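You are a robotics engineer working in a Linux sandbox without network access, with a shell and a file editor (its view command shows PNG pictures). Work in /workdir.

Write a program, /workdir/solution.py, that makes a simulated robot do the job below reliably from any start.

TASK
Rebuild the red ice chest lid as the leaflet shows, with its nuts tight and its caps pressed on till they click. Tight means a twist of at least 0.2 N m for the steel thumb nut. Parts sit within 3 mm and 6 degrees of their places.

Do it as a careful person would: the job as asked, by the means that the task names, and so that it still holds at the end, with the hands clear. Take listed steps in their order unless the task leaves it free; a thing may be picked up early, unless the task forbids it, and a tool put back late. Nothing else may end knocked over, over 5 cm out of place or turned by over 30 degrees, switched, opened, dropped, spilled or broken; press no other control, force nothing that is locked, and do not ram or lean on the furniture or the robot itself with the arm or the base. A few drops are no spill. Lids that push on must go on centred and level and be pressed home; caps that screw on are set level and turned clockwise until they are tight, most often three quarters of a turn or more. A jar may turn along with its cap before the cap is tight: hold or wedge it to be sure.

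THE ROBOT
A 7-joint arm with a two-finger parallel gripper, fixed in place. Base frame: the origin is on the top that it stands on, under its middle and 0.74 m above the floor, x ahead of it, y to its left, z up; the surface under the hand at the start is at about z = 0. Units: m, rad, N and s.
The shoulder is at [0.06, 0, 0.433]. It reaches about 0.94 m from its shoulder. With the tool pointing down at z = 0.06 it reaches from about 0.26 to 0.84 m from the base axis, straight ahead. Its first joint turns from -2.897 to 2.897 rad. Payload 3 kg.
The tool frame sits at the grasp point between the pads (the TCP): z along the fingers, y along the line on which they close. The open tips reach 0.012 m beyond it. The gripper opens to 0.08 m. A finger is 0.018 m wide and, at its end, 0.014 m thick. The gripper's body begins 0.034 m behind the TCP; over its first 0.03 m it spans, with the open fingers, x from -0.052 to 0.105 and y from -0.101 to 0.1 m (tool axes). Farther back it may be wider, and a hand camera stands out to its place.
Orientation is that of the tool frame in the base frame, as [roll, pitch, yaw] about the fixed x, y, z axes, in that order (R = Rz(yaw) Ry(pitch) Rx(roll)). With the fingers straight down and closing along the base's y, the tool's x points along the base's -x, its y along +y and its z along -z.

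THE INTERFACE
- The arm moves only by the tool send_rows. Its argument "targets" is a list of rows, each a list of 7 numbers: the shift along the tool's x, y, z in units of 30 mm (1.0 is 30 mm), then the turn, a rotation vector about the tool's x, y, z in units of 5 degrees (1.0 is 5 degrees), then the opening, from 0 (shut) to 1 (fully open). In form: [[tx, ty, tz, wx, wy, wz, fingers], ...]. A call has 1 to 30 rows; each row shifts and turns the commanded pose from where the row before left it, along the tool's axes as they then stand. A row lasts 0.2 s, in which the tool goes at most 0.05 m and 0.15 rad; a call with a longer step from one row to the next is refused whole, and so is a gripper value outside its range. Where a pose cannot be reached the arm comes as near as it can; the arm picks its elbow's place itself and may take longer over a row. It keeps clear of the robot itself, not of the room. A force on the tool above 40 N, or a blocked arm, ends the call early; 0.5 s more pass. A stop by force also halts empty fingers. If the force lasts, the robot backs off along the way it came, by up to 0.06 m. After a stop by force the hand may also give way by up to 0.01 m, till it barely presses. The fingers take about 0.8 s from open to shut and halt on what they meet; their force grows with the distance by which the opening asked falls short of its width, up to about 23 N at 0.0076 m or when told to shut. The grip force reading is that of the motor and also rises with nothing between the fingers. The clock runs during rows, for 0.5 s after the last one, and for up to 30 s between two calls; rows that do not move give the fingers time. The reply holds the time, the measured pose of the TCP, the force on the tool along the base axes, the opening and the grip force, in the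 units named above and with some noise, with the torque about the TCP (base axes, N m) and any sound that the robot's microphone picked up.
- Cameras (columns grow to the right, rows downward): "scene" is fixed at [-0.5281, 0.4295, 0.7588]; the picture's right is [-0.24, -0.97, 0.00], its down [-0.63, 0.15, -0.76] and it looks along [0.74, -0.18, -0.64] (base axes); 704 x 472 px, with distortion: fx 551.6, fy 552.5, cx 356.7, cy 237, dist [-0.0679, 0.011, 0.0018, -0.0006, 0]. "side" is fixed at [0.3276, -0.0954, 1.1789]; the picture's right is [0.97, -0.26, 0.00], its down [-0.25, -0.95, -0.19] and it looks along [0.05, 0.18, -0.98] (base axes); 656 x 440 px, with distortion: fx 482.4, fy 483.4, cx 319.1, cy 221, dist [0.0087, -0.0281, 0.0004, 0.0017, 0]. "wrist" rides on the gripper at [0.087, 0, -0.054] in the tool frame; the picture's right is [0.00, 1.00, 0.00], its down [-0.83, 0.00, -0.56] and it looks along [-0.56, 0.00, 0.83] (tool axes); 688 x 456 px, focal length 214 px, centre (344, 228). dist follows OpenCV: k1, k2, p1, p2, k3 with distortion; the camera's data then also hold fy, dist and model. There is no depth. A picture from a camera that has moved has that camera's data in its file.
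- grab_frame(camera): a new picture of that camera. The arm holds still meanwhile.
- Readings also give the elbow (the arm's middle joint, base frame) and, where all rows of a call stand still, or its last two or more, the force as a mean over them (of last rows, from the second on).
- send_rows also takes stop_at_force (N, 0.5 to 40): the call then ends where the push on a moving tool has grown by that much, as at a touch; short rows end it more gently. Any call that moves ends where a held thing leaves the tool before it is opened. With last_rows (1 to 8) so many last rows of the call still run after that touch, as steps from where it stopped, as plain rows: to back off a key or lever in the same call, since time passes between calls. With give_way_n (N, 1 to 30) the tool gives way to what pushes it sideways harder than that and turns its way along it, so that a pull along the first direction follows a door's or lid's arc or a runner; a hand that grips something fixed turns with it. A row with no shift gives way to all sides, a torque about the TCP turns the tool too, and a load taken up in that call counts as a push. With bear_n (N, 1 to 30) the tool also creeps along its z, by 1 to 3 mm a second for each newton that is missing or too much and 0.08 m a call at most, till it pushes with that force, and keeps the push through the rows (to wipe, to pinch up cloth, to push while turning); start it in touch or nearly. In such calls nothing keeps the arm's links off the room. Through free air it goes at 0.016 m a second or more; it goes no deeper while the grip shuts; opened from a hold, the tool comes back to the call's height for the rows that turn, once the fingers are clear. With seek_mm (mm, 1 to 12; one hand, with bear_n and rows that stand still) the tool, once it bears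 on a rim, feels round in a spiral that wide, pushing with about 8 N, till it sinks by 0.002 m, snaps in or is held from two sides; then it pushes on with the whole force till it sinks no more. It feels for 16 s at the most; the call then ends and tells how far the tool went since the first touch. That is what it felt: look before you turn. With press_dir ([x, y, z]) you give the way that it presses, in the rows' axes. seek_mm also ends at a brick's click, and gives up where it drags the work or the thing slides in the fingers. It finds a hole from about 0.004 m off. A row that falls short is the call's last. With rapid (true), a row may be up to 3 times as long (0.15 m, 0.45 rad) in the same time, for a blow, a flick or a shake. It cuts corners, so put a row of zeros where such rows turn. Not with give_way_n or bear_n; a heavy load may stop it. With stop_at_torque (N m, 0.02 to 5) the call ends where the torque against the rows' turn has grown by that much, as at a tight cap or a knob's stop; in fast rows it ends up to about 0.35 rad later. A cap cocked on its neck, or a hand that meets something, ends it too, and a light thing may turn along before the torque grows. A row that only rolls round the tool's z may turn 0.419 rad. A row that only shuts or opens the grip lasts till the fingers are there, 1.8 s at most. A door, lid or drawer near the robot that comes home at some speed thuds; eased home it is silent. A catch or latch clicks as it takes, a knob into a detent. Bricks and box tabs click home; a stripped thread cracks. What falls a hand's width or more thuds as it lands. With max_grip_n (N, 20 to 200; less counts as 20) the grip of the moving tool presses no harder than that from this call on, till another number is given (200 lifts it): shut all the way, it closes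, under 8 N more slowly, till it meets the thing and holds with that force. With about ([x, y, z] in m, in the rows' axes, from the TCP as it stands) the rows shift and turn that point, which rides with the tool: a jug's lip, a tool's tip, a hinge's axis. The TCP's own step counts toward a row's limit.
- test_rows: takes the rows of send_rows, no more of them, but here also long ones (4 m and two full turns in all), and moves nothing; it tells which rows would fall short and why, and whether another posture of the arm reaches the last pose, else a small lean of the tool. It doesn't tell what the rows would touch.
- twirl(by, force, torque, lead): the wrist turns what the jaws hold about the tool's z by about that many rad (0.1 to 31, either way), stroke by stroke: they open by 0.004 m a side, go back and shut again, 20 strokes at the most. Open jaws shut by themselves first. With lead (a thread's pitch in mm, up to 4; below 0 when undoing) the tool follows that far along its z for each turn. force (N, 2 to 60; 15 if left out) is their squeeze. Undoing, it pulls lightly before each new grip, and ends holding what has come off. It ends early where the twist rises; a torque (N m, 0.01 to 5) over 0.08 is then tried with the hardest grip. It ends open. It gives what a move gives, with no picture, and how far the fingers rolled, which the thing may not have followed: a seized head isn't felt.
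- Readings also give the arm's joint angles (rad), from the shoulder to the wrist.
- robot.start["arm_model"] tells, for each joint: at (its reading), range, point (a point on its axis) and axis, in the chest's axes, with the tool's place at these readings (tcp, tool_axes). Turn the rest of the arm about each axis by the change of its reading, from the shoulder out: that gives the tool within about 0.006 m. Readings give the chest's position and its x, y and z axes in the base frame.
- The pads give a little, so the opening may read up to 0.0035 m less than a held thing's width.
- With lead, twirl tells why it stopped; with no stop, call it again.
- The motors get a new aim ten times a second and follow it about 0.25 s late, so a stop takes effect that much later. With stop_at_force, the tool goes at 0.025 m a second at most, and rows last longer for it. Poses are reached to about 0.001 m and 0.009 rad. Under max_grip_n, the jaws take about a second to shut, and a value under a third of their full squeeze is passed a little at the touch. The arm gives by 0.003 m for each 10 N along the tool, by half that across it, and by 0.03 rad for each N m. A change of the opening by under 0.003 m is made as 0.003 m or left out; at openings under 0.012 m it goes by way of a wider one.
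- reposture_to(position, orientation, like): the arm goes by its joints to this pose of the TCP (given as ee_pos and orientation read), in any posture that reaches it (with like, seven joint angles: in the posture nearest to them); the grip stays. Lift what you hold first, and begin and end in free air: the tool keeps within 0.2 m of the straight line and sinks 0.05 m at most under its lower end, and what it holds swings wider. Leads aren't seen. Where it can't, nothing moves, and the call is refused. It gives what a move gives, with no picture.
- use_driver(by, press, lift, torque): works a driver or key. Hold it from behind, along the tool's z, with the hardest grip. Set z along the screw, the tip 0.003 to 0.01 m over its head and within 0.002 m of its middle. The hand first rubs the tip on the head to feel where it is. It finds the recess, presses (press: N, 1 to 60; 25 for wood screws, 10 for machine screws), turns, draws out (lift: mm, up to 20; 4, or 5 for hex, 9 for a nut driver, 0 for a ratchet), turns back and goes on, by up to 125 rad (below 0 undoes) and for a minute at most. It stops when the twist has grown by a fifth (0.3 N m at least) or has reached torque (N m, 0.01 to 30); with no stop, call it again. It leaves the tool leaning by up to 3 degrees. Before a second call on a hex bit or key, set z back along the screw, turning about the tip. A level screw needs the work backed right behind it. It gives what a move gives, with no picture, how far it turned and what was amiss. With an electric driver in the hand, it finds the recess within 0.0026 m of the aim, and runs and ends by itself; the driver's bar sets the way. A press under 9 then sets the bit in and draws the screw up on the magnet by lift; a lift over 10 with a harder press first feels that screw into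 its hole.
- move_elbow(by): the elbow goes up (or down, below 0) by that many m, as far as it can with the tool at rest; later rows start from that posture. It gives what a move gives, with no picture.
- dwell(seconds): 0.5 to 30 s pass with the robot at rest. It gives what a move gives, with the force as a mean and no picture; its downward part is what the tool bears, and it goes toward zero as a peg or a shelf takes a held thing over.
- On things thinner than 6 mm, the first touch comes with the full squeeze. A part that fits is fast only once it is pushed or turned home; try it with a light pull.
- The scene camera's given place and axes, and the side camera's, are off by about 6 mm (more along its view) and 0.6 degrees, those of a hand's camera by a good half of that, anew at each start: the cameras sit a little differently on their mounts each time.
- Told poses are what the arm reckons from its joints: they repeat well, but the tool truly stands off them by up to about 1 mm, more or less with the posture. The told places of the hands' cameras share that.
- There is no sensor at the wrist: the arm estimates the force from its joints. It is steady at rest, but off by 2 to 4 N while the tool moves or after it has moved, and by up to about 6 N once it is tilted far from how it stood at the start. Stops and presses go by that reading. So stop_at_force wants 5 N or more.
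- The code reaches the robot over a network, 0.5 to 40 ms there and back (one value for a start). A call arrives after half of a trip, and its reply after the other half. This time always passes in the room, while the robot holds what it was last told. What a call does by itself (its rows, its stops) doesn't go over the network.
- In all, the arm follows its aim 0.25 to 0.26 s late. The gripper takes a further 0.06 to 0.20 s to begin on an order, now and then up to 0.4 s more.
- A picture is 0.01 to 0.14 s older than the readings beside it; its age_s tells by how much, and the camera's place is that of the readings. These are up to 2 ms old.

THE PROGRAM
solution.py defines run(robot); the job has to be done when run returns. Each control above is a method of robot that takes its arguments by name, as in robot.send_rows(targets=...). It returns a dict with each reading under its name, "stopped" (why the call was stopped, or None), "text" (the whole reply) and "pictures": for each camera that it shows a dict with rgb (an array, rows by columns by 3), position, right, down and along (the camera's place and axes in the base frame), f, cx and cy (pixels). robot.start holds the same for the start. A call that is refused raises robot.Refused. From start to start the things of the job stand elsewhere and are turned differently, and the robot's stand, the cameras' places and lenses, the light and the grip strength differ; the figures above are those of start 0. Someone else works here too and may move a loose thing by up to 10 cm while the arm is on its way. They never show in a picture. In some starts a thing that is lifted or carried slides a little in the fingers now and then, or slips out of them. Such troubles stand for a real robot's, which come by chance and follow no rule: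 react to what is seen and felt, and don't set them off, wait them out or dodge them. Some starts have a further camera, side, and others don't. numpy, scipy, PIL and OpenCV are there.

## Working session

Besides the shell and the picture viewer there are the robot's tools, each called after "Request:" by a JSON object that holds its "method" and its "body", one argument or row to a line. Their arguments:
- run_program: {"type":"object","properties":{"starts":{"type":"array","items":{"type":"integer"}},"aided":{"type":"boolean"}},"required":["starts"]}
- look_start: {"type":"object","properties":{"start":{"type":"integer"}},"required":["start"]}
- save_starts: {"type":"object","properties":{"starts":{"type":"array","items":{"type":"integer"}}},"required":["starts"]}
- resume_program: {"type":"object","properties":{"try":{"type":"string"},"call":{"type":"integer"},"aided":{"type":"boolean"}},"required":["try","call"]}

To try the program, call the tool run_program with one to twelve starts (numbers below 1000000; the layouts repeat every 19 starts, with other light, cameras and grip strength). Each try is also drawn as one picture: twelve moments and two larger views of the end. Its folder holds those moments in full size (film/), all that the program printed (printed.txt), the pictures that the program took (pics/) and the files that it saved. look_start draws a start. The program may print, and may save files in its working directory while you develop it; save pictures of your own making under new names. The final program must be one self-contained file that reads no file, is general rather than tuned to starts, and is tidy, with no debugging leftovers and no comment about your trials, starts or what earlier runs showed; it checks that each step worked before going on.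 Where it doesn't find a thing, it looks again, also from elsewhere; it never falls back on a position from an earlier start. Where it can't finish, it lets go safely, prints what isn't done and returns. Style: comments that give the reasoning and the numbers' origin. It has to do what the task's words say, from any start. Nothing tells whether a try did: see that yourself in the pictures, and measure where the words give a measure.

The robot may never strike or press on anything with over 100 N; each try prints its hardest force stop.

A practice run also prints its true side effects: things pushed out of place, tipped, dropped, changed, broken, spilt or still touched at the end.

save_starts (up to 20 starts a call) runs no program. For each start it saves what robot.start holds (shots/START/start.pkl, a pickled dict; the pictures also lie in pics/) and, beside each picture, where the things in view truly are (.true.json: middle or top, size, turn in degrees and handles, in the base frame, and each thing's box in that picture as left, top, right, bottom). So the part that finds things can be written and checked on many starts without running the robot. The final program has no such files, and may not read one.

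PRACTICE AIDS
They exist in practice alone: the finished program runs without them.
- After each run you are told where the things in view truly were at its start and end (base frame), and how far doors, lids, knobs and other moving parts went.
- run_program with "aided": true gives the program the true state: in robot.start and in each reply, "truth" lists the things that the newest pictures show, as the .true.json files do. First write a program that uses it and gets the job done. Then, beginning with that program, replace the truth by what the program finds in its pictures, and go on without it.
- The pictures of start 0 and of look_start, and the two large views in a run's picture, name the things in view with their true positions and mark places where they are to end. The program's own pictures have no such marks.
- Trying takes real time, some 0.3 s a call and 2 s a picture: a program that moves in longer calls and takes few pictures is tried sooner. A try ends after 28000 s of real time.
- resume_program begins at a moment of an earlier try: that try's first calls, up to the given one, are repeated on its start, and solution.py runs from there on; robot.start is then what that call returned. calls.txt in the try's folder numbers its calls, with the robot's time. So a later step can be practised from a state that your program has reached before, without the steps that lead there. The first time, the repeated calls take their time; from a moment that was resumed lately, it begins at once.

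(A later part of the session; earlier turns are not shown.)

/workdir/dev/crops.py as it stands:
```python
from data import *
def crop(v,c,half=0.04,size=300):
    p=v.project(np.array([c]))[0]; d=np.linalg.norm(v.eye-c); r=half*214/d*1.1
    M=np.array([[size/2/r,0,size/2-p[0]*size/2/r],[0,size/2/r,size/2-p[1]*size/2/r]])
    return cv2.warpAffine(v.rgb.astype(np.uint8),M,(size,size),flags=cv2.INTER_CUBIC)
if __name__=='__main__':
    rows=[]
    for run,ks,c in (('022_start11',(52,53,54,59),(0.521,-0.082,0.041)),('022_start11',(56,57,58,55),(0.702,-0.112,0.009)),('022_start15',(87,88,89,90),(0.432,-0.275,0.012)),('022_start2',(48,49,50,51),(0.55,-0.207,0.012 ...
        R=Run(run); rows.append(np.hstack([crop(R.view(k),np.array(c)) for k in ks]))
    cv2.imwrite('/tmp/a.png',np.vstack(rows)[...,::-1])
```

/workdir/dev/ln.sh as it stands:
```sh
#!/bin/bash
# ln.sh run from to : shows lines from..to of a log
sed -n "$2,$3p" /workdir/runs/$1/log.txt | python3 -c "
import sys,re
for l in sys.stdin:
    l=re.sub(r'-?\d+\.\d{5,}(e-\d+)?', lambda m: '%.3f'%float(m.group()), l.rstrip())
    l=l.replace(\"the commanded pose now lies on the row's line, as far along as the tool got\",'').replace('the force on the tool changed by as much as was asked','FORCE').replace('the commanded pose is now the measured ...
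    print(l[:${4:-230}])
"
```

```bash
cd /workdir; bash dev/ln.sh 024_start76 78 165; echo; bash dev/ln.sh 024_start81 955 1020
```

```text
   inhand [-4.   0.1  0.2] yaw 0.5 tilt 0
50 t102 repo [0.157,0.301,0.121] -> [0.1571,0.3013,0.1207] F [1.4,0.1,2.3] T [-0.09,-0.04,-0.09] op 0.0249 18.5 q [1.1,0.29,-0.03,2.87,-0.73,-0.02,-2.9]
   inhand [-3.9 -0.1  0.7] yaw 0.0 tilt 0
51 t103 repo [0.157,0.301,0.121] -> [0.1572,0.3016,0.1214] F [-0.1,1.6,1.7] T [-0.53,-0.2,0.05] op 0.0249 18.9 q [1.18,0.28,-0.05,2.89,-0.5,-0.03,-3.09]
   inhand [-3.2 -0.1  0.4] yaw 0.1 tilt 0
52 t104 repo [0.157,0.301,0.121] -> [0.1575,0.3012,0.1207] F [-1.2,0.7,1.5] T [-0.17,-0.07,0.0] op 0.0249 18.8 q [1.23,0.27,-0.02,2.91,-0.18,-0.04,-3.32]
   inhand [-3.8  0.6  0.7] yaw 0.1 tilt 0
53 t105 rows [0.1,0,30,0,0,0,0,2] -> [0.1568,0.301,0.0906] F [-1.0,2.9,1.5] T [-0.54,-0.16,-0.01] op 0.0249 19.3
   inhand [-3.6  0.3  0.6] yaw 0.1 tilt 0
54 t108 rows [-20.1,-34.6,28.0,0,0,0,0,5] 15 -> [0.1223,0.2811,0.0631] F [0.3,-0.3,2.0] T [-0.2,0.1,0.08] op 0.0249 18.6
   inhand [-3.7 -0.2  0.1] yaw 0.1 tilt 0
55 grab_frame pic 18
# shell 0.88 156 [ 0.02 -0.36  0.62  1.97] [0.13 0.13 0.09 1.35]
56 t109 rows [-0.3,0,3.5,0,0,-0.1,0,1] -> [0.1226,0.2809,0.0593] F [0.2,2.5,2.4] T [-0.44,0.03,0.12] op 0.0249 18.8
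   inhand [-3.5  0.5  0.3] yaw 0.1 tilt 0
57 t112 rows [0,0,18.5,0,0,0,0,7] 6 -> [0.1226,0.2823,0.0444] F [-0.2,3.4,1.8] T [-0.23,-0.11,-0.05] op 0.0249 18.3 <<stopped in row 7: FORCE; >>
   inhand [-3.9  0.4 -3.7] yaw 0.0 tilt 7
# down [0.56 1.37 3.66]
58 t112 rows [0,0,-2.0,0,0,0,0,1] -> [0.1227,0.2816,0.0458] F [-1.1,3.1,0.3] T [-0.19,-0.04,-0.17] op 0.0249 18.8
   inhand [-4.2  0.3 -3.2] yaw 0.0 tilt 7
59 t113 rows [0,0,5.7,0,0,0,0,2] 10 -> [0.1232,0.2813,0.0418] F [-0.8,4.2,4.3] T [-0.48,-0.17,-0.11] op 0.0249 19.1
   inhand [-4.9 -0.1 -5.1] yaw 0.1 tilt 11
# down [1.16 0.37 1.06]
# down [1.16 0.37 1.06]
# down [1.16 0.37 1.06]
60 t114 rows [0,0,-1.2,0,0,0,0,1] -> [0.1232,0.2811,0.0417] F [-1.0,3.9,4.3] T [-0.46,-0.19,-0.09] op 0.0249 19.5
   inhand [-4.7 -0.1 -5.2] yaw 0.1 tilt 11
61 t115 rows [0,0,0,0,0,0,47.0,1] -> [0.1232,0.2811,0.0417] F [-1.39,1.43,1.91] T [-0.18,-0.27,-0.02] op 0.0469 0.1
   inhand [-4.7 -0.1 -4.2] yaw 0.1 tilt 12
62 t116 rows [0,0,-20.6,0,0,0,47.0,1] -> [0.123,0.2809,0.0623] F [-1.4,1.0,0.0] T [-0.38,-0.28,-0.01] op 0.0469 0.1
63 t117 rows [0,0,0,0,0,0,20,1] -> [0.123,0.281,0.0622] F [-1.46,1.06,0.24] T [-0.38,-0.26,-0.01] op 0.0199 0.1
64 t118 rows [-15.4,0,0,0,0,0,20,1] -> [0.1229,0.2659,0.0622] F [-1.1,2.4,3.8] T [-0.41,-0.28,0.09] op 0.0199 0.0
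65 t120 rows [0,0,14.0,0,0,0,20,7] 6 -> [0.1227,0.2654,0.0595] F [-2.2,2.2,4.5] T [-0.4,-0.37,0.02] op 0.0199 0.1
# pressed [ 0.69 -0.11  9.  ]
66 t120 rows [0,0,1.0,0,0,0,20,1] 8.4 -> [0.1227,0.2654,0.0595] F [-2.2,2.1,4.4] T [-0.4,-0.38,0.02] op 0.0199 0.1
# pressed [ 0.69 -0.11  9.  ]
67 t122 rows [15.4,0,-15.0,0,0,0,20,2] -> [0.1225,0.2813,0.074] F [-1.4,0.1,2.5] T [-0.16,-0.35,0.12] op 0.0199 0.1
68 t123 rows [0,0,0,0,0,0,49.0,1] -> [0.1225,0.2813,0.074] F [-1.34,0.14,2.47] T [-0.16,-0.34,0.12] op 0.0488 0.1
69 t124 rows [20.4,34.6,-28.3,0,0,0.1,49.0,5] -> [0.1575,0.3012,0.1027] F [-0.6,1.9,1.1] T [-0.49,-0.13,-0.22] op 0.0488 0.0
##  the long foam stands 9 mm off its seat; trying again
70 t125 rows [0,0,0,0,0,0,80,1] -> [0.1575,0.3013,0.1026] F [-0.59,1.94,1.17] T [-0.5,-0.13,-0.21] op 0.08 0.0
71 t126 rows [0,0,0,0,0,0,80,1] -> [0.1575,0.3013,0.1026] F [-0.58,1.93,1.17] T [-0.5,-0.14,-0.21] op 0.08 0.1
72 t131 repo [0.211,0.398,0.11] -> [0.2118,0.3979,0.1104] F [-1.4,-0.4,1.4] T [-0.09,-0.03,0.29] op 0.08 0.0 q [1.35,0.62,-0.07,2.09,-0.16,1.1,-0.16]
73 grab_frame pic 19
74 t136 repo [0.243,0.32,0.147] -> [0.2441,0.3196,0.1473] F [-2.4,2.2,0.4] T [-0.29,-0.37,0.2] op 0.08 0.1 q [1.07,0.28,-0.02,2.57,0.01,0.65,-3.15]
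75 grab_frame pic 20
# change [0.11 0.24 0.03] 0.4
76 t141 repo [0.112,0.33,0.087] -> [0.1128,0.3309,0.0874] F [-0.5,0.5,1.5] T [-0.11,0.07,0.0] op 0.08 0.0 q [1.46,0.43,-0.04,2.62,-0.08,0.44,-0.07]
77 grab_frame pic 21
78 t143 repo [0.2,0.241,0.087] -> [0.2005,0.2412,0.0872] F [-0.7,2.2,1.3] T [-0.26,-0.16,0.07] op 0.08 0.0 q [1.1,0.38,-0.02,2.77,1.12,0.35,-0.03]
79 grab_frame pic 22
80 t149 repo [0.11,0.252,0.168] -> [0.111,0.2521,0.1683] F [-1.1,2.8,0.9] T [-0.46,-0.12,0.08] op 0.08 0.0 q [1.26,-0.01,0.12,2.93,-0.12,0.57,-3.21]
81 t151 repo [0.11,0.252,0.098] -> [0.1111,0.252,0.0978] F [-0.2,0.6,3.7] T [-0.27,-0.04,0.01] op 0.08 0.1 q [1.42,0.31,-0.05,2.86,-0.16,0.32,-3.17]
82 grab_frame pic 23
# studied long foam [122.96 253.01  35.45] 0.51 tilt 4.149
# change [0.16 0.28 0.05] 0.39
83 t162 repo [0.188,0.337,0.139] -> [0.1889,0.3375,0.1386] F [-1.1,2.1,1.0] T [-0.32,-0.22,-0.06] op 0.08 0.0 q [1.23,0.24,-0.01,2.81,0.04,0.1,0.13]
84 grab_frame pic 24
85 t164 repo [0.08,0.329,0.112] -> [0.081,0.3285,0.1121] F [-0.1,-0.9,1.0] T [-0.05,0,0.1] op 0.08 0.1 q [1.35,0.32,0.15,2.69,-0.93,0.46,-0.22]
86 grab_frame pic 25
87 t168 repo [0.233,0.239,0.112] -> [0.2335,0.2388,0.1125] F [0.4,0,2.0] T [-0.05,-0.17,0.05] op 0.08 0.0 q [0.97,0.28,0,2.79,1.3,0.36,0.21]
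88 grab_frame pic 26
# studied long foam [165.67 282.92  41.11] 0.43 tilt 9.116
# change [0.08 0.19 0.03] 0.34
89 t180 repo [0.034,0.298,0.144] -> [0.0348,0.2981,0.1434] F [-0.7,0.8,1.7] T [-0.09,-0.03,0.12] op 0.08 0.1 q [1.48,0.18,0.16,2.78,-0.01,0.54,-3.07]
90 t181 repo [0.074,0.229,0.124] -> [0.0751,0.2288,0.1235] F [0.1,1.1,0.3] T [-0.29,0.16,0.09] op 0.08 0.1 q [1.48,0.16,0.02,2.97,-0.08,0.36,-3.13]
91 grab_frame pic 27
92 t183 repo [0.035,0.298,0.144] -> [0.0352,0.2985,0.1438] F [-1.5,-0.1,2.7] T [0.04,-0.26,0.11] op 0.08 0.1 q [1.5,0.17,0.13,2.78,0,0.54,-3.07]
93 t188 repo [0.076,0.313,0.088] -> [0.0773,0.3128,0.0877] F [-2.8,0.2,3.8] T [0.08,-0.19,0.25] op 0.08 0.1 q [1.52,0.52,0,2.44,-0.04,0.88,-0.01]
94 grab_frame pic 28
95 t194 repo [0.07,0.279,0.144] -> [0.0706,0.2786,0.1436] F [-1.5,0.5,1.9] T [-0.05,-0.29,0.09] op 0.08 0.1 q [1.43,0.12,0.08,2.89,0.72,0.43,-2.86]
96 t195 repo [0.11,0.209,0.124] -> [0.1104,0.2094,0.1242] F [-0.2,0,3.1] T [-0.05,-0.14,0.02] op 0.08 0.0 q [1.3,0.15,0.07,3.0,0.86,0.34,-3.15]
97 grab_frame pic 29
# studied long foam [ 72.68 186.54  62.39] 0.63 tilt 21.560
# no long foam can be reached
# pick long foam at [146. 182.   0.] cost 5.3 price 4.8 lean 15 rough
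98 t200 rows [0,0,0,0,0,0,58.6,1] -> [0.1107,0.209,0.1237] F [-0.72,1.09,2.72] T [-0.14,-0.13,0.02] op 0.0591 0.0
99 t202 repo [0.071,0.279,0.144] -> [0.0702,0.2785,0.1442] F [-0.8,-0.2,2.1] T [0.12,-0.27,-0.02] op 0.0591 0.0 q [1.39,0.12,0.12,2.89,0.71,0.43,-2.84]
100 t204 repo [0.354,0.423,0.102] -> [0.3558,0.4224,0.1022] F [-1.6,2.0,1.1] T [-0.48,-0.28,0.05] op 0.0591 0.0 q [0.65,0.61,0.26,2.4,0,-0.07,-2.15]
101 grab_frame pic 30
# inspect [('long foam',0.9,86),('short foam',0.68,53)] [ 0.12 -0.75  0.  ]
102 t205 rows [-0.5,0.7,39.8,0,1.0,3.6,58.6,2] -> [0.3564,0.4326,0.0636] F [0,1.7,1.1] T [-0.32,-0.06,-0.13] op 0.0591 0.0
103 t207 rows [0,0,35.0,0,0,0,58.6,2] 6 -> [0.3575,0.4415,0.0305] F [-1.1,0,2.0] T [-0.23,-0.25,0.03] op 0.0591 0.0
104 grab_frame pic 31
# last look 0.84 74 [-0.94  0.64  0.  ]
105 t209 rows [0,0,0,0,0,0,0,1] 22 -> [0.3579,0.4417,0.0317] F [-1.1,-0.3,3.39] T [-0.29,-0.15,-0.03] op 0.0272 17.1
106 t210 rows [0,-12.9,-48.3,0,0,0,0,3] -> [0.3577,0.4411,0.0798] F [0,0.2,0.3] T [-0.11,-0.11,-0.25] op 0.0247 19.2
   inhand [0.2 0.8 1.9] yaw 0.3 tilt 9

603 t854 rows [0.3,-0.4,-10.5,0,0,0,12.0,2] -> [0.6121,0.091,0.0748] F [-1.0,0.3,0.3] T [0.17,-0.01,-0.07] op 0.012 0.1
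604 t855 rows [0,0,0,0,0,0,32.0,1] -> [0.612,0.091,0.0747] F [-0.91,0.25,0.23] T [0.17,-0.02,-0.06] op 0.032 0.0
605 t856 rows [0,0.3,-36.1,-0.1,0.1,0,32.0,2] -> [0.6118,0.0907,0.111] F [-0.9,1.0,1.0] T [0.12,-0.04,-0.1] op 0.032 0.1
606 t857 rows [0,0,0,0,0,0,80,1] -> [0.612,0.0905,0.111] F [-0.86,0.98,1.09] T [0.02,-0.07,-0.09] op 0.08 0.2
607 t859 repo [0.612,-0.034,0.154] -> [0.6124,-0.0344,0.1545] F [-1.3,-0.4,0.6] T [0.14,-0.12,-0.1] op 0.08 0.1 q [-0.1,0.5,0.04,2.19,-0.04,0.45,-2.66]
608 grab_frame pic 137
609 t864 repo [0.579,-0.013,0.163] -> [0.5792,-0.0131,0.1629] F [-1.8,-0.1,0.5] T [0.02,-0.16,0.13] op 0.08 0.0 q [0,0.41,-0.02,2.32,0.01,0.41,0.49]
610 grab_frame pic 138
# follow 1.0 210 [-0.37  0.29] -0.127
# TRUTH steel thumb nut [0.35 0.53 9.  ] 173.0 0 [0.034,0.052]
# ===== nut cpu 115
# pick nut at [ 150. -178.    0.] cost 10.7 price 2.1 lean 43
611 t866 rows [0,0,0,0,0,0,38.0,1] -> [0.5793,-0.013,0.1629] F [-1.78,-0.13,0.75] T [0.09,-0.17,0.1] op 0.0384 0.0
612 t868 repo [0.222,-0.069,0.079] -> [0.2212,-0.0693,0.0787] F [-1.1,-0.1,-0.1] T [-0.06,-0.06,-0.17] op 0.0384 0.0 q [-0.27,0.45,-0.07,2.8,-0.05,0.63,-0.03]
613 grab_frame pic 139
# inspect [('nut',0.86,74),('cap',0.44,22)] [-1.35  0.77  0.  ]
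614 t869 rows [1.1,0.4,41.0,0,0,0,38.0,2] -> [0.194,-0.0614,0.0501] F [0.5,-0.3,1.1] T [0.04,0.02,0.0] op 0.0384 0.1
615 t870 rows [0,0,35.0,0,0,0,38.0,2] 6 -> [0.1797,-0.058,0.0335] F [-0.5,-0.4,1.6] T [-0.04,-0.04,-0.09] op 0.0384 0.0 <<out of reach,approached as far as the arm can: row 2 (row 2: the arm would meet the robot's body; short by 0
##  the fingers did not get down to the nut; trying again
616 t872 rows [-0.2,0.3,-62.0,0.1,0.2,-0.2,38.0,4] -> [0.2211,-0.0686,0.0793] F [1.2,-0.3,2.4] T [-0.15,0.07,-0.14] op 0.0384 0.0
617 t873 rows [0,0,0,0,0,0,80,1] -> [0.221,-0.0686,0.0791] F [1.09,-0.36,2.37] T [-0.13,0.05,-0.11] op 0.0794 0.0
618 t874 repo [0.295,-0.126,0.093] -> [0.2946,-0.1259,0.093] F [-0.1,0.2,1.9] T [-0.08,-0.04,0.01] op 0.0794 0.1 q [-0.52,0.45,0.02,2.59,0.01,0.81,0.01]
619 grab_frame pic 140
620 t876 repo [0.287,-0.016,0.09] -> [0.2866,-0.0152,0.0901] F [2.2,-2.2,0.4] T [0.03,0.07,-0.39] op 0.0794 0.1 q [0.19,0.42,-0.14,2.72,-0.16,0.69,-0.06]
621 t878 repo [0.242,0.068,0.093] -> [0.241,0.0681,0.0928] F [0.3,-1.3,-0.9] T [-0.09,0.11,-0.13] op 0.0794 0.1 q [0.88,0.39,-0.28,2.85,-0.35,0.58,-0.11]
622 grab_frame pic 141
623 t883 repo [0.249,-0.126,0.115] -> [0.2486,-0.1253,0.1152] F [-0.5,-0.4,1.7] T [0.04,0.04,-0.12] op 0.0794 0.0 q [0.9,0.56,-0.96,2.91,1.05,0.51,2.01]
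624 t884 repo [0.209,-0.056,0.095] -> [0.2085,-0.0562,0.0953] F [-0.9,0.2,1.5] T [0.07,-0.17,-0.01] op 0.0794 0.1 q [0.9,0.49,-0.63,3.0,1.35,0.39,2.02]
625 grab_frame pic 142
# listed [('nut',[0.172,-0.055],0.84)]
# pick nut at [ 148.5 -178.     0. ] cost 11.0 price 2.1 lean 43
626 t890 rows [0,0,0,0,0,0,38.0,1] -> [0.2084,-0.0563,0.0952] F [-0.92,0.23,1.51] T [0.03,-0.17,-0.05] op 0.0378 0.1
627 t892 repo [0.248,-0.125,0.115] -> [0.2479,-0.1258,0.1145] F [-0.7,-0.2,1.4] T [-0.08,0.05,-0.06] op 0.0378 0.1 q [0.9,0.56,-0.95,2.91,1.06,0.51,2.01]
628 t895 repo [0.223,-0.055,0.079] -> [0.2226,-0.0557,0.0784] F [-0.1,-0.9,0.3] T [-0.23,-0.01,-0.25] op 0.0378 0.1 q [-0.07,0.46,-0.12,2.82,-0.16,0.62,-0.04]
629 grab_frame pic 143
# inspect [('nut',0.87,75),('cap',0.44,22)] [-0.08 -0.7   0.  ]
630 t896 rows [0.1,-0.7,40.1,0,0,0,38.0,2] -> [0.1958,-0.0559,0.0495] F [0.2,-0.1,1.4] T [-0.08,0.02,-0.04] op 0.0378 0.1
631 t897 rows [0,0,35.0,0,0,0,38.0,2] 6 -> [0.1807,-0.0555,0.0338] F [-0.8,-1.0,0.7] T [-0.06,-0.01,-0.22] op 0.0378 0.2 <<out of reach,approached as far as the arm can: row 2 (row 2: the arm would meet the robot's body; short by 
##  the fingers did not get down to the nut; trying again
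632 t899 rows [0.1,-0.5,-61.5,-0.1,-0.1,0.1,38.0,4] -> [0.2224,-0.056,0.0787] F [-0.5,-1.0,-0.8] T [-0.12,0.07,-0.23] op 0.0378 0.0
633 t900 rows [0,0,0,0,0,0,80,1] -> [0.2222,-0.0565,0.0787] F [-0.87,-1.37,-0.77] T [-0.01,0,-0.24] op 0.0794 0.0
634 t902 repo [0.295,-0.126,0.093] -> [0.2949,-0.1268,0.0929] F [-1.2,0.4,1.2] T [-0.1,-0.02,-0.04] op 0.0794 0.1 q [-0.51,0.45,0,2.59,0.02,0.8,0.0]
635 grab_frame pic 144
636 t904 repo [0.287,-0.016,0.09] -> [0.2869,-0.0165,0.0902] F [-0.9,-1.4,0.2] T [-0.09,-0.12,-0.16] op 0.0794 0.0 q [0.19,0.42,-0.14,2.72,-0.16,0.69,-0.06]
637 t905 repo [0.242,0.068,0.093] -> [0.2415,0.0679,0.0931] F [-0.4,-0.9,0.8] T [0.02,-0.03,-0.05] op 0.0794 0.2 q [0.89,0.39,-0.29,2.85,-0.35,0.58,-0.11]
638 grab_frame pic 145
639 t910 repo [0.249,-0.126,0.115] -> [0.2484,-0.1261,0.1158] F [-1.4,0.1,1.3] T [0.04,-0.12,-0.13] op 0.0794 0.0 q [0.9,0.56,-0.95,2.91,1.05,0.5,2.01]
640 t911 repo [0.209,-0.057,0.095] -> [0.2082,-0.0565,0.0956] F [-1.2,0.5,0.5] T [-0.01,-0.19,-0.03] op 0.0794 0.1 q [0.91,0.5,-0.64,3.0,1.36,0.39,2.01]
641 grab_frame pic 146
# listed [('nut',[0.172,-0.056],0.85)]
# pick nut at [ 148.94 -178.      0.  ] cost 11.1 price 2.8 lean 55
642 t917 rows [0,0,0,0,0,0,38.0,1] -> [0.2085,-0.0569,0.0955] F [-1.11,0.49,0.56] T [0,-0.18,-0.03] op 0.0384 0.1
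643 t919 repo [0.22,-0.035,0.063] -> [0.2198,-0.035,0.0633] F [-0.2,-0.4,1.2] T [-0.14,-0.07,-0.05] op 0.0384 0.0 q [0.23,0.56,-0.32,2.79,0.67,0.65,1.0]
644 t921 repo [0.231,-0.083,0.064] -> [0.2311,-0.0834,0.0635] F [0.8,-0.2,1.5] T [-0.23,0.01,-0.08] op 0.0384 0.0 q [-0.42,0.62,-0.02,2.58,0,0.9,-0.02]
645 grab_frame pic 147
# inspect [('nut',0.77,69),('cap',0.29,15)] [-0.6   0.29  0.  ]
646 t922 rows [0.4,0,40.5,0,0,0,38.0,2] -> [0.2007,-0.069,0.0406] F [-0.7,-1.4,1.5] T [-0.02,-0.14,-0.15] op 0.0384 0.1
647 t924 rows [0,0,35.0,0,0,0,38.0,2] 6 -> [0.1749,-0.0569,0.0205] F [0.5,-1.7,1.1] T [-0.02,0,-0.13] op 0.0384 0.0
648 t925 rows [0,0,0,0,0,0,0,1] 200 -> [0.1749,-0.0569,0.0204] F [0.44,-1.66,1.14] T [0,-0.01,-0.13] op 0.024 34.7
649 t927 rows [18.1,-3.7,-61.3,0,0,0,0,7] -> [0.2086,-0.0772,0.0709] F [-0.7,-0.9,1.1] T [-0.02,-0.16,-0.19] op 0.024 35.0
   inhand [ 0.5  0.5 -0.1] yaw -42.2 tilt 0
##  there is no free spot for the nut; trying again
650 t928 rows [0,0,0,0,0,0,0,1] 200 -> [0.2087,-0.0772,0.0706] F [-0.56,-0.81,1.24] T [-0.03,-0.17,-0.19] op 0.024 35.2
   inhand [-0.   0.4  0.3] yaw -42.2 tilt 0
##  there is no free spot for the nut; trying again
651 t929 rows [0,0,0,0,0,0,0,1] 200 -> [0.2087,-0.0772,0.0706] F [-0.57,-0.81,1.27] T [-0.04,-0.17,-0.19] op 0.024 35.6
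```

```bash
cd /workdir; sed -n 108,116p runs/024_start76/log.txt; echo; bash dev/ln.sh 024_start88 88 116; echo; bash dev/ln.sh 024_start92 88 115; ls runs/024_start76 | head -20
```

```text
63 t117 send_rows [0.0, 0.0, 0.0, 0.0, 0.0, 0.0, 20.0, 1] -> [0.123, 0.281, 0.0622] F [-1.46, 1.06, 0.24] T [-0.38, -0.26, -0.01] op 0.0199 0.1 
64 t118 send_rows [-15.4, -0.0, 0.0, -0.0, 0.0, -0.0, 20.0, 1] -> [0.1229, 0.2659, 0.0622] F [-1.1, 2.4, 3.8] T [-0.41, -0.28, 0.09] op 0.0199 0.0 
65 t120 send_rows [0.0, -0.0, 14.0, -0.0, 0.0, -0.0, 20.0, 7] 6 -> [0.1227, 0.2654, 0.0595] F [-2.2, 2.2, 4.5] T [-0.4, -0.37, 0.02] op 0.0199 0.1 
# pressed [ 0.69 -0.11  9.  ]
66 t120 send_rows [0.0, -0.0, 1.0, -0.0, 0.0, -0.0, 20.0, 1] 8.4 -> [0.1227, 0.2654, 0.0595] F [-2.2, 2.1, 4.4] T [-0.4, -0.38, 0.02] op 0.0199 0.1 
# pressed [ 0.69 -0.11  9.  ]
67 t122 send_rows [15.4, 0.0, -15.0, -0.0, 0.0, -0.0, 20.0, 2] -> [0.1225, 0.2813, 0.074] F [-1.4, 0.1, 2.5] T [-0.16, -0.35, 0.12] op 0.0199 0.1 
68 t123 send_rows [0.0, 0.0, 0.0, 0.0, 0.0, 0.0, 49.0, 1] -> [0.1225, 0.2813, 0.074] F [-1.34, 0.14, 2.47] T [-0.16, -0.34, 0.12] op 0.0488 0.1 
69 t124 send_rows [20.4, 34.6, -28.3, 0.0, -0.0, 0.1, 49.0, 5] -> [0.1575, 0.3012, 0.1027] F [-0.6, 1.9, 1.1] T [-0.49, -0.13, -0.22] op 0.0488 0.0 

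   inhand [-0.8  0.1 -0.3] yaw 1.0 tilt 0
55 t114 rows [-19.9,-34.7,28.0,0,0,0,0,4] 15 -> [0.1217,0.2802,0.063] F [2.3,1.4,-0.4] T [-0.03,0.24,-0.07] op 0.0251 18.1
   inhand [-0.3  0.2 -0.2] yaw 1.0 tilt 0
56 grab_frame pic 17
# shell 0.9 147 [0.44 0.44 0.34 0.43] [0.11 0.13 0.07 1.5 ]
57 t115 rows [0.5,0.4,3.5,0,0,0,0,1] -> [0.1216,0.2801,0.059] F [2.0,0.5,0.5] T [0,0.2,-0.08] op 0.0251 18.1
   inhand [-0.2  0.4 -0.2] yaw 1.0 tilt 0
58 t117 rows [0,0,18.5,0,0,0,0,7] 6 -> [0.1218,0.2806,0.0417] F [1.6,0.9,-0.4] T [0,0.09,0.09] op 0.0251 18.6
   inhand [-0.7  0.1  0.5] yaw 1.0 tilt 0
# down [-0.44  0.14  0.8 ]
# down [-0.44  0.14  0.8 ]
# down [-0.44  0.14  0.8 ]
# down [-0.44  0.14  0.8 ]
59 t118 rows [0,0,-1.2,0,0,0,0,1] -> [0.1219,0.2806,0.0425] F [1.6,1.2,-1.3] T [0,0.09,0.1] op 0.0251 17.6
   inhand [-0.7  0.   0.3] yaw 1.0 tilt 0
60 t119 rows [0,0,0,0,0,0,47.0,1] -> [0.1219,0.2806,0.0425] F [1.61,1.17,-1.2] T [-0.02,0.09,0.1] op 0.0471 0.1
   inhand [-1.7  0.   5.3] yaw 1.0 tilt 0
61 t120 rows [0,0,-20.4,0,0,0,47.0,1] -> [0.1217,0.28,0.0622] F [2.2,1.8,-2.0] T [-0.1,0.39,-0.06] op 0.0471 0.1
62 t121 rows [0,0,0,0,0,0,20,1] -> [0.1219,0.2802,0.0632] F [2.05,1.93,-1.72] T [-0.13,0.35,-0.09] op 0.0198 0.1
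63 t122 rows [-15.1,0,0,0,0,0,20,1] -> [0.1223,0.2651,0.0634] F [1.0,3.5,0.3] T [-0.27,0.08,0.0] op 0.0198 0.1
64 t124 rows [0,0,14.0,0,0,0,20,7] 6 -> [0.1215,0.2655,0.0593] F [0.5,1.0,1.1] T [-0.07,-0.02,0.03] op 0.0198 0.1
# pressed [-0.77  0.11  8.8 ]
65 t125 rows [0,0,1.0,0,0,0,20,1] 8.4 -> [0.1215,0.2654,0.0593] F [0.5,1.0,1.1] T [-0.08,-0.01,0.04] op 0.0198 0.0
# pressed [-0.77  0.01  8.8 ]
66 t126 rows [15.0,0,-15.0,0,0,0,20,2] -> [0.1211,0.2808,0.0746] F [0.9,-0.5,-0.4] T [0.17,0.12,0.01] op 0.0198 0.1
67 t127 rows [0,0,0,0,0,0,49.0,1] -> [0.1211,0.2808,0.0746] F [0.94,-0.45,-0.32] T [0.19,0.12,0.02] op 0.0487 0.1
68 t128 rows [19.4,34.2,-28.4,0,0,0,49.0,4] -> [0.1555,0.2998,0.1026] F [1.0,-0.2,-1.2] T [0.08,0.13,-0.1] op 0.0487 0.0
##  the long foam stands 9 mm off its seat; trying again
69 t129 rows [0,0,0,0,0,0,80,1] -> [0.1555,0.3,0.1026] F [0.99,-0.19,-1.11] T [0.06,0.14,-0.1] op 0.0797 0.1

53 t100 rows [0.2,0.8,3.5,0,0,0,0,1] -> [0.1218,0.2798,0.0592] F [-0.4,0,-2.5] T [0.05,-0.13,0.16] op 0.0253 17.2
   inhand [2.4 0.3 2. ] yaw 0.3 tilt 3
54 t101 rows [0,0,18.5,0,0,0,0,7] 6 -> [0.1219,0.2797,0.052] F [-0.6,-1.4,-3.0] T [0.09,-0.05,0.14] op 0.0253 17.9 <<stopped in row 5: FORCE; >>
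   inhand [ 2.5 -0.8  1.7] yaw 0.3 tilt 3
# down [ 0.04 -0.66 11.  ]
55 t102 rows [0,0,-2.0,0,0,0,0,1] -> [0.122,0.2798,0.054] F [-0.7,-1.1,-3.4] T [-0.01,0.01,0.01] op 0.0253 16.0
   inhand [2.4 0.1 1.7] yaw 0.3 tilt 3
56 t104 rows [0,0,13.0,0,0,0,0,5] 10 -> [0.1218,0.2799,0.0411] F [-1.1,-3.7,-2.0] T [0.36,-0.08,0.1] op 0.0253 16.8
   inhand [2.3 0.3 1.9] yaw 0.3 tilt 3
# down [-0.06 -0.46  0.1 ]
# down [-0.06 -0.46  0.1 ]
# down [-0.06 -0.46  0.1 ]
57 t104 rows [0,0,-1.2,0,0,0,0,1] -> [0.1218,0.2798,0.0421] F [-0.7,-3.0,-2.4] T [0.38,-0.01,-0.03] op 0.0253 17.1
   inhand [ 2.4 -0.7  1.8] yaw 0.3 tilt 3
58 t105 rows [0,0,0,0,0,0,47.0,1] -> [0.1218,0.2798,0.042] F [-0.69,-2.91,-2.35] T [0.36,-0.02,-0.03] op 0.0473 0.0
   inhand [ 2.4 -0.7  4.7] yaw 0.3 tilt 0
59 t106 rows [0,0,-20.3,0,0,0,47.0,1] -> [0.122,0.2802,0.0623] F [-0.1,0.4,-1.5] T [-0.18,-0.03,-0.15] op 0.0473 0.1
60 t108 rows [0,0,0,0,0,0,20,1] -> [0.1219,0.2802,0.0622] F [-0.09,0.43,-1.54] T [-0.17,-0.02,-0.16] op 0.0208 0.0
61 t108 rows [-15.2,0,0,0,0,0,20,1] -> [0.122,0.2651,0.0624] F [-1.2,-1.1,-0.6] T [0.02,0.06,0.03] op 0.0208 0.0
62 t110 rows [0,0,14.0,0,0,0,20,7] 6 -> [0.1219,0.2651,0.0594] F [-1.1,-0.1,0.5] T [0,-0.15,0.11] op 0.0208 0.1
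# pressed [ 0.07 -0.1   8.9 ]
63 t111 rows [0,0,1.0,0,0,0,20,1] 8.4 -> [0.1219,0.2651,0.0594] F [-1.0,-0.2,0.5] T [-0.01,-0.17,0.13] op 0.0208 0.1
# pressed [ 0.07 -0.1   8.9 ]
64 t112 rows [15.2,0,-15.0,0,0,0,20,2] -> [0.1218,0.2803,0.074] F [-1.2,1.1,-1.5] T [-0.05,-0.37,0.11] op 0.0208 0.0
65 t113 rows [0,0,0,0,0,0,49.0,1] -> [0.1216,0.2804,0.0739] F [-0.7,0.83,-1.1] T [-0.07,-0.34,0.09] op 0.0488 0.1
66 t115 rows [19.8,33.8,-28.5,0,0,0,49.0,4] -> [0.1556,0.2997,0.1025] F [1.8,-0.2,-2.6] T [-0.01,0.23,-0.01] op 0.0488 0.1
##  the long foam stands 9 mm off its seat; trying again
67 t116 rows [0,0,0,0,0,0,80,1] -> [0.1556,0.2997,0.1024] F [1.67,-0.29,-2.51] T [-0.03,0.23,-0.03] op 0.0798 0.0
calls.txt
film
film.png
log.txt
pics
printed.txt
solution.py
state.pkl
```

```bash
cd /workdir; bash dev/ln.sh 024_start76 52 80; grep -h "^##" runs/024_start{77,80,82,83,84,86,89,91}/log.txt | sort | uniq -c | sort -rn
```

```text
# hardship long foam 0.2
# hardship hinge 0.1
# hardship hinge 0.5
# hardship latch 2.6
# hardship nut 0.3
# hardship nut 0.3
# hardship nut 2.3
# hardship liner 1.0
# hardship cap 2.2
# hardship cap 0.6
# hardship cap 0.1
# hardship cap 0.1
# ===== long foam cpu 23
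# pick long foam at [-26. 172.   0.] cost 3.6 price 2.3 lean 0
41 t86 rows [0,0,0,0,0,0,80,1] -> [0.2439,0.3201,0.1473] F [-2.65,2.26,0.92] T [-0.43,-0.28,0.15] op 0.08 0.0
42 t88 repo [0.203,0.414,0.104] -> [0.2033,0.4143,0.1042] F [-0.3,0.7,2.2] T [-0.31,-0.26,0.02] op 0.08 0.0 q [1.22,0.46,0.01,2.54,-0.05,0.14,-1.73]
43 grab_frame pic 16
# inspect [('long foam',1.0,96),('short foam',0.74,58)] [-0.62 -0.4   0.  ]
44 t90 rows [-1.1,1.2,40,0,0,2.0,80,2] -> [0.202,0.4137,0.0635] F [-0.3,1.1,2.3] T [-0.33,-0.25,-0.04] op 0.08 0.0
45 t91 rows [0,0,35.0,0,0,0,80,2] 6 -> [0.2018,0.4131,0.0294] F [-1.6,1.5,2.0] T [-0.37,-0.35,0.04] op 0.08 0.2
46 grab_frame pic 17
# last look 0.97 84 [-0.77 -0.15  0.  ]
47 t95 rows [0,0,0,0,0,0,0,1] 22 -> [0.2018,0.4131,0.0293] F [-1.6,1.47,2.76] T [-0.33,-0.37,0.01] op 0.0255 16.4
48 t96 rows [0,0,-50,0,0,0,0,3] -> [0.2023,0.4131,0.0789] F [0.8,1.1,0.2] T [-0.39,0.04,-0.07] op 0.0249 18.7
   inhand [-3.2  0.1 -0.1] yaw -0.3 tilt 0
49 t101 rows [-92.3,52.0,-41.7,0,0,-99.4,0,18] -> [0.1571,0.3014,0.1212] F [-2.2,1.2,0.8] T [-0.29,-0.38,0.03] op 0.0249 18.7
   inhand [-4.   0.1  0.2] yaw 0.5 tilt 0
50 t102 repo [0.157,0.301,0.121] -> [0.1571,0.3013,0.1207] F [1.4,0.1,2.3] T [-0.09,-0.04,-0.09] op 0.0249 18.5 q [1.1,0.29,-0.03,2.87,-0.73,-0.02,-2.9]
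   inhand [-3.9 -0.1  0.7] yaw 0.0 tilt 0
      2 ##  the liner slipped out of the fingers; trying again
      2 ##  the hinge is not where it was seen; trying again
      1 ##  the short foam slipped out of the fingers; trying again
      1 ##  the short foam is not where it was seen; trying again
      1 ##  the nut slipped out of the fingers; trying again
      1 ##  the latch is not where it was seen; trying again
      1 ##  the fingers did not get down to the long foam; trying again
      1 ##  the cap slipped out of the fingers; trying again
      1 ##  the cap is not where it was seen; trying again
      1 ##  a move with the nut was stopped: out of reach; trying again
```

```bash
cd /workdir; for s in 77 80 82 83 84 86 89 91 81; do echo "== $s"; awk '/inhand/{l=$0} /grab_frame/{p=l} /^# shell/{if(k ~ /foam/) print k, p} /=====/{k=$3" "$4}' runs/024_start$s/log.txt; grep "pressed" runs/024_start$s/log.txt | head -4 | tr '\n' ' '; echo; done
```

```text
== 77
long foam    inhand [ 2.   0.6 -0.1] yaw -0.4 tilt 0
short foam    inhand [-0.1 -0.8  0.3] yaw 0.5 tilt 1
short foam    inhand [0.1 0.5 0.4] yaw -0.2 tilt 0
long foam    inhand [ 0.  -1.2  0.8] yaw -0.2 tilt 0
# pressed [-0.14  0.09 -1.5 ] # pressed [-0.25 -0.1  -1.1 ] # pressed [ 0.32 -0.27 -0.8 ] # pressed [ 0.26  0.01 -0.8 ] 
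== 80
long foam    inhand [-0.9 -0.2  2.9] yaw -0.2 tilt 4
short foam    inhand [ 1.5 -0.4  6.7] yaw -0.1 tilt 1
short foam    inhand [0.3 0.2 0.2] yaw 0.2 tilt 0
long foam    inhand [ 2.5 -0.   5.5] yaw -0.1 tilt 1
# pressed [-0.02 -0.07 -0.9 ] # pressed [ 0.75  0.25 -0.9 ] # pressed [ 0.32 -0.23 -0.8 ] # pressed [-0.04  0.01 -1.  ] 
== 82
long foam    inhand [ 0.1 -0.2  3. ] yaw -0.3 tilt 1
short foam    inhand [-0.1  0.2  0.1] yaw -0.3 tilt 0
short foam    inhand [-0.6  0.4  5.2] yaw -0.4 tilt 1
long foam    inhand [-1.  -0.   0.3] yaw -0.2 tilt 0
# pressed [-0.04 -0.5  -1.2 ] # pressed [ 0.17  0.03 -1.2 ] # pressed [-0.36 -0.01 -1.  ] # pressed [-0.09  0.25 -1.1 ] 
== 83
long foam    inhand [-0.7 -0.9 -0.5] yaw 0.4 tilt 0
short foam    inhand [-1.2 -0.6 -0.7] yaw -0.3 tilt 0
short foam    inhand [ 1.5 -0.3  0.6] yaw 0.3 tilt 1
long foam    inhand [ 0.1 -0.1  1. ] yaw -1.4 tilt 2
# pressed [-0.22 -0.03 -1.  ] # pressed [-0.15 -0.55 -0.8 ] # pressed [ 0.19 -0.17 -0.8 ] # pressed [-0.04 -0.78 -1.4 ] 
== 84
long foam    inhand [ 1.  -0.8 -0.3] yaw 0.2 tilt 0
short foam    inhand [-1.4 -0.1  0.1] yaw -0.0 tilt 0
short foam    inhand [ 0.7 -0.2  0.2] yaw -0.9 tilt 2
long foam    inhand [ 2.5  0.1 -0. ] yaw -0.8 tilt 0
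# pressed [-0.08 -0.21 -0.3 ] # pressed [-0.06  0.04 -1.2 ] # pressed [ 0.15 -0.25 -1.1 ] # pressed [-0.48 -0.15 -0.4 ] 
== 86
long foam    inhand [ 2.4 -0.5  0.8] yaw -0.0 tilt 0
short foam    inhand [1.  0.4 5.7] yaw -0.2 tilt 0
short foam    inhand [0.8 0.1 0.3] yaw 0.9 tilt 0
long foam    inhand [-2.   0.1  2.4] yaw -0.3 tilt 4
# pressed [-0.12 -0.25 -0.6 ] # pressed [ 0.06 -0.4  -1.1 ] # pressed [ 0.82 -0.5  -1.02] # pressed [-0.23 -0.98 -0.49] 
== 89
long foam    inhand [2.5 0.9 0.5] yaw -0.6 tilt 0
short foam    inhand [-0.1  0.6 -0. ] yaw -0.2 tilt 0
short foam    inhand [ 0.4  0.5 -0.7] yaw 0.5 tilt 1
long foam    inhand [-0.1  0.2  0.1] yaw -0.2 tilt 0
# pressed [ 0.45 -0.29 -0.  ] # pressed [-0.45 -0.13 -0.2 ] # pressed [ 0.7   0.11 -0.6 ] # pressed [0.02 0.12 0.1 ] 
== 91
long foam    inhand [-0.2 -0.2  0.2] yaw -0.3 tilt 0
short foam    inhand [ 0.5 -0.5  0.7] yaw -0.2 tilt 0
short foam    inhand [ 1.2 -0.2  0.5] yaw -0.1 tilt 0
long foam    inhand [ 1.8 -0.3 -0.2] yaw -0.1 tilt 0
# pressed [-0.25 -0.06 -0.8 ] # pressed [-0.4   0.09 -0.4 ] # pressed [ 0.01  0.26 -0.9 ] # pressed [ 0.44 -0.11 -0.2 ] 
== 81
long foam    inhand [-0.   0.2  0.4] yaw -0.1 tilt 0
short foam    inhand [ 0.1 -0.3  0.7] yaw -0.1 tilt 0
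short foam    inhand [ 1.8 -0.1  0.3] yaw 0.4 tilt 0
long foam    inhand [-0.4 -0.2  0.4] yaw -0.3 tilt 0
# pressed [ 0.86 -0.   -0.4 ] # pressed [-0.   -0.06 -1.1 ] # pressed [ 0.01 -0.17 -0.7 ] # pressed [ 0.1   0.27 -0.2 ] 
```

```bash
cd /workdir; n=$(grep -n "##" runs/024_start86/log.txt | head -1 | cut -d: -f1); bash dev/ln.sh 024_start86 $((n-10)) $((n+32)) 260; cat dev/data.py; cat dev/t_stray.py | head -40
```

```text
# hardship cap 0.1
# ===== long foam cpu 23
# pick long foam at [  4. 167.   0.] cost 1.4 price 0.3 lean 0
38 t76 rows [0,0,0,0,0,0,55.0,1] -> [0.2796,-0.3011,0.1628] F [-0.43,-0.39,0.22] T [-0.02,-0.12,0.28] op 0.055 0.1
39 t78 repo [0.422,-0.334,0.104] -> [0.4227,-0.3344,0.1037] F [-1.8,-0.3,0.5] T [-0.12,-0.22,0.19] op 0.055 0.0 q [-0.72,0.53,-0.02,2.36,0.04,0.25,1.05]
40 grab_frame pic 15
# inspect [('long foam',0.83,80),('short foam',0.65,51)] [ 0.63 -0.95  0.  ]
41 t79 rows [-0.8,1.4,40,0,0,-1.4,55.0,2] -> [0.4234,-0.3356,0.0637] F [-0.5,-1.0,-0.1] T [-0.06,-0.1,0.25] op 0.055 0.1
42 t81 rows [0,0,35.0,0,0,0,55.0,2] 6 -> [0.4245,-0.3364,0.0385] F [-1.3,-1.4,1.3] T [-0.03,-0.12,0.24] op 0.055 0.0 <<stops so far: 1,the hardest at 40 N | stopped in row 2: the force on the tool passed its limit at 40 N (the readings are from after the stop)
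43 t82 rows [0.9,-1.5,9.5,0.5,-0.1,0,55.0,1] 9.0 -> [0.4254,-0.336,0.0356] F [-1.2,0,5.2] T [-0.16,-0.03,0.29] op 0.0549 0.0 <<stops so far: 2,the hardest at 40 N | stopped in row 1: the force on the tool passed its limit at 40 N (the readings are from after t
##  the fingers did not get down to the long foam; trying again
44 t84 rows [0.3,-1.3,-68.4,1.2,0.1,0.1,55.0,4] -> [0.4233,-0.3339,0.1024] F [-0.5,-2.4,2.8] T [0.2,-0.07,0.12] op 0.055 0.1 <<stops so far: 2,the hardest at 40 N>>
45 t85 rows [0,0,0,0,0,0,80,1] -> [0.4234,-0.3341,0.1024] F [-0.38,-2.4,3.0] T [0.2,-0.06,0.13] op 0.08 0.1 <<stops so far: 2,the hardest at 40 N>>
46 t88 repo [0.478,-0.315,0.162] -> [0.4778,-0.3157,0.1625] F [-1.2,-2.4,-1.1] T [0.18,-0.26,0.26] op 0.08 0.0 q [-0.66,0.42,0.01,2.3,-0.01,0.42,-0.64] <<stops so far: 2,the hardest at 40 N>>
47 grab_frame pic 16
48 t90 repo [0.401,-0.316,0.127] -> [0.4015,-0.3162,0.1269] F [-2.0,-1.5,2.4] T [0.2,-0.2,0.21] op 0.08 0.1 q [-1.19,0.46,0.4,2.51,0.24,0.15,0.49] <<stops so far: 2,the hardest at 40 N>>
49 t92 repo [0.326,-0.317,0.136] -> [0.3251,-0.3166,0.1355] F [0.2,-1.2,-0.3] T [-0.09,-0.09,0.19] op 0.08 0.0 q [-1.77,0.51,0.82,2.72,0.47,-0.13,1.62] <<stops so far: 2,the hardest at 40 N>>
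50 grab_frame pic 17
51 t95 repo [0.429,-0.342,0.136] -> [0.4288,-0.3426,0.1359] F [-0.2,-1.8,1.5] T [-0.07,0,0.24] op 0.08 0.1 q [-1.01,0.53,0.2,2.17,0.21,0.72,0.57] <<stops so far: 2,the hardest at 40 N>>
52 grab_frame pic 18
# listed [('short foam',[0.4,-0.21],0.9),('long foam',[0.438,-0.37],0.87),('cap',[0.368,-0.214],0.47),('nut',[0.372,-0.254],0.43)]
# pick long foam at [ 58.95 177.63   0.  ] cost 3.1 price 2.3 lean 0
53 t98 rows [0,0,0,0,0,0,80,1] -> [0.4291,-0.3424,0.1362] F [-0.31,-1.87,1.73] T [-0.03,-0.08,0.25] op 0.08 0.0 <<stops so far: 2,the hardest at 40 N>>
54 t100 repo [0.417,-0.385,0.104] -> [0.4171,-0.3853,0.1038] F [-0.1,-2.6,0.9] T [0.29,-0.05,0.23] op 0.08 0.0 q [-0.8,0.58,-0.02,2.25,0.03,0.31,0.99] <<stops so far: 2,the hardest at 40 N>>
55 grab_frame pic 19
# inspect [('long foam',0.88,84),('short foam',0.68,53)] [-0.76 -1.13  0.  ]
56 t101 rows [-2.2,0.7,40,0,0,-3.4,80,2] -> [0.4176,-0.3871,0.0639] F [0.5,-0.5,0.7] T [-0.19,0.07,0.2] op 0.08 0.0 <<stops so far: 2,the hardest at 40 N>>
57 t103 rows [0,0,35.0,0,0,0,80,2] 6 -> [0.4173,-0.3872,0.0287] F [-0.2,-2.3,1.3] T [0.13,-0.03,0.31] op 0.08 0.1 <<stops so far: 2,the hardest at 40 N>>
58 grab_frame pic 20
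# last look 0.66 56 [ 0.13 -0.02  0.  ]
59 t105 rows [0,0,0,0,0,0,0,1] 22 -> [0.4177,-0.3871,0.0294] F [-0.35,-2.42,1.8] T [0.1,-0.04,0.33] op 0.0285 11.8 <<stops so far: 2,the hardest at 40 N>>
60 t106 rows [0,0,-50,0,0,0,0,3] -> [0.4178,-0.3876,0.0792] F [-0.2,-1.5,0.4] T [0.07,-0.03,0.24] op 0.025 17.7 <<stops so far: 2,the hardest at 40 N>>
   inhand [ 3.1 -0.5  0.1] yaw -0.3 tilt 0
61 t111 rows [188.5,-6.7,-11.6,0.1,-0.1,-101.7,0,18] -> [0.28,-0.2229,0.0911] F [0,-1.2,-0.9] T [0.11,-0.05,0.19] op 0.025 19.3 <<stops so far: 2,the hardest at 40 N>>
   inhand [ 3.1 -0.1  0. ] yaw 0.1 tilt 1
62 t112 repo [0.28,-0.222,0.091] -> [0.2805,-0.2227,0.0906] F [-0.8,-2.0,1.0] T [0.04,-0.07,0.26] op 0.025 18.3 q [-0.73,0.42,-0.2,2.85,-0.58,-0.14,-0.34] <<stops so far: 2,the hardest at 40 N>>
   inhand [ 2.6 -0.4  0.5] yaw 0.1 tilt 0
63 t113 repo [0.28,-0.222,0.091] -> [0.2804,-0.2229,0.0906] F [-0.9,-0.3,0.6] T [-0.08,0.1,0.18] op 0.025 18.7 q [-0.73,0.42,-0.19,2.85,-0.58,-0.14,-0.34] <<stops so far: 2,the hardest at 40 N>>
   inhand [ 2.5 -0.1  0.5] yaw -0.0 tilt 0
64 t114 repo [0.28,-0.222,0.091] -> [0.2803,-0.2225,0.0909] F [-1.6,-0.9,-0.8] T [0.06,-0.21,0.12] op 0.025 18.1 q [-0.77,0.41,-0.05,2.88,-0.14,-0.15,-0.68] <<stops so far: 2,the hardest at 40 N>>
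   inhand [ 2.4 -0.5  0.8] yaw -0.0 tilt 0
65 grab_frame pic 21
# shell 0.99 153 [-0.12  0.04  0.68 -0.42] [0.17 0.1  0.1  1.43]
import sys,pickle,glob,time; sys.path.insert(0,'/workdir/dev')
from sol import *
from cam import save,load
np.set_printoptions(suppress=True,precision=2,linewidth=170)
KIND={'long foam block':'long foam','short foam block':'short foam','lid liner':'liner','hinge leaf':'hinge','latch catch':'latch','steel thumb nut':'nut','press cap':'cap'}
def survey(run):
    d=pickle.load(open(run+'/survey.pkl','rb')); V=[]; T={}
    for p,tr,op,pose in d['log']:
        lens=Camera(p); lens.pose=d['lens']; V.append(View(p,d['mount'],past_hand(lens,op),0))
        for t in tr or []: T[(t['name'],tuple(np.round(t['centre'],2)))]=t
    d['views']=V; d['truth']=list(T.values())
    b=Bench(); b.settle(d['shell'],V,np.log(d['deck'][0]/d['deck'][1])); d['bench']=b
    return d
def tool_pose(r):
    T=shift(*r['ee_pos']); T[:3,:3]=Rotation.from_euler('xyz',r['orientation']).as_matrix(); return T
class Run:
    def __init__(s,name):
        s.dir='/workdir/runs/'+name; s.name=name; s.d=pickle.load(open(s.dir+'/state.pkl','rb')); s.pics=s.d['pics']
        s.files=sorted(glob.glob(s.dir+'/pics/*_wrist.png'),key=lambda f:int(f.split('/')[-1].split('_')[0]))[1:]
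        s.mount=s.d['mount']; s.deck=s.d['deck']
    def view(s,k,held=()):
        p=load(s.files[k]); lens=Camera(p); lens.pose=s.d['lens']
        return View(p,s.mount,past_hand(lens,s.pics[k]['reading']['opening']),0)
    def tool(s,k): return tool_pose(s.pics[k]['reading'])
    def truth(s,k): return [t for t in s.pics[k]['truth'] or [] if t['name'] in KIND]
def true_pose(t):
    kind=KIND[t['name']]; b=Part(kind,np.eye(4)).box()
    return shift(*t['centre'][:2],t['foot_top_z'][0])@turn(z=t['yaw']*DEG)@shift(-b.frame[0,3],-b.frame[1,3],0)
from data import *
from crops import crop
import sol
def draw(v,part,c,half=0.04,size=300):
    im=crop(v,c,half,size); p=v.project(np.array([c]))[0]; r=half*214/np.linalg.norm(v.eye-c)*1.1
    rows=part_edges(part.kind)(v,part.pose)
    for q in (v.project(carry(part.pose,rows[:,0]))-p)*size/2/r+size/2: cv2.circle(im,tuple(q.round().astype(int).tolist()),1,(0,255,0),-1)
    return im
if __name__=='__main__':
  rows=[]
  for run,ks,c in (('022_start11',(52,53,54),(0.521,-0.082,0.041)),('022_start11',(56,57,58),(0.702,-0.112,0.009)),('022_start2',(48,49,49),(0.55,-0.207,0.012)),('022_start15',(89,90,90),(0.432,-0.275,0.012))):
    R=Run(run); views=[R.view(k) for k in ks]; b=Bench(); b.frame=b.nest=b.shell=R.pics[ks[0]]['shell']; b.mounted=STEPS[:7]
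    t0=time.time(); c=np.array(c); spot=c+(0.004,-0.003,0)
    g=list(ways_to_lie('nut',spot,0.01,[TABLE]+b.cleats()+b.shell_boxes()))
    p=fit_stray(views,g,0.01,b.shell_boxes())
    print(len(g),round(p.merit,2),(p.middle-c)/MM,np.degrees(np.arccos(p.pose[2,2])).round(),round(time.time()-t0,1))
    rows.append(np.hstack([draw(v,p,c) for v in views]))
  cv2.imwrite('/tmp/a.png',np.vstack(rows)[...,::-1])
```

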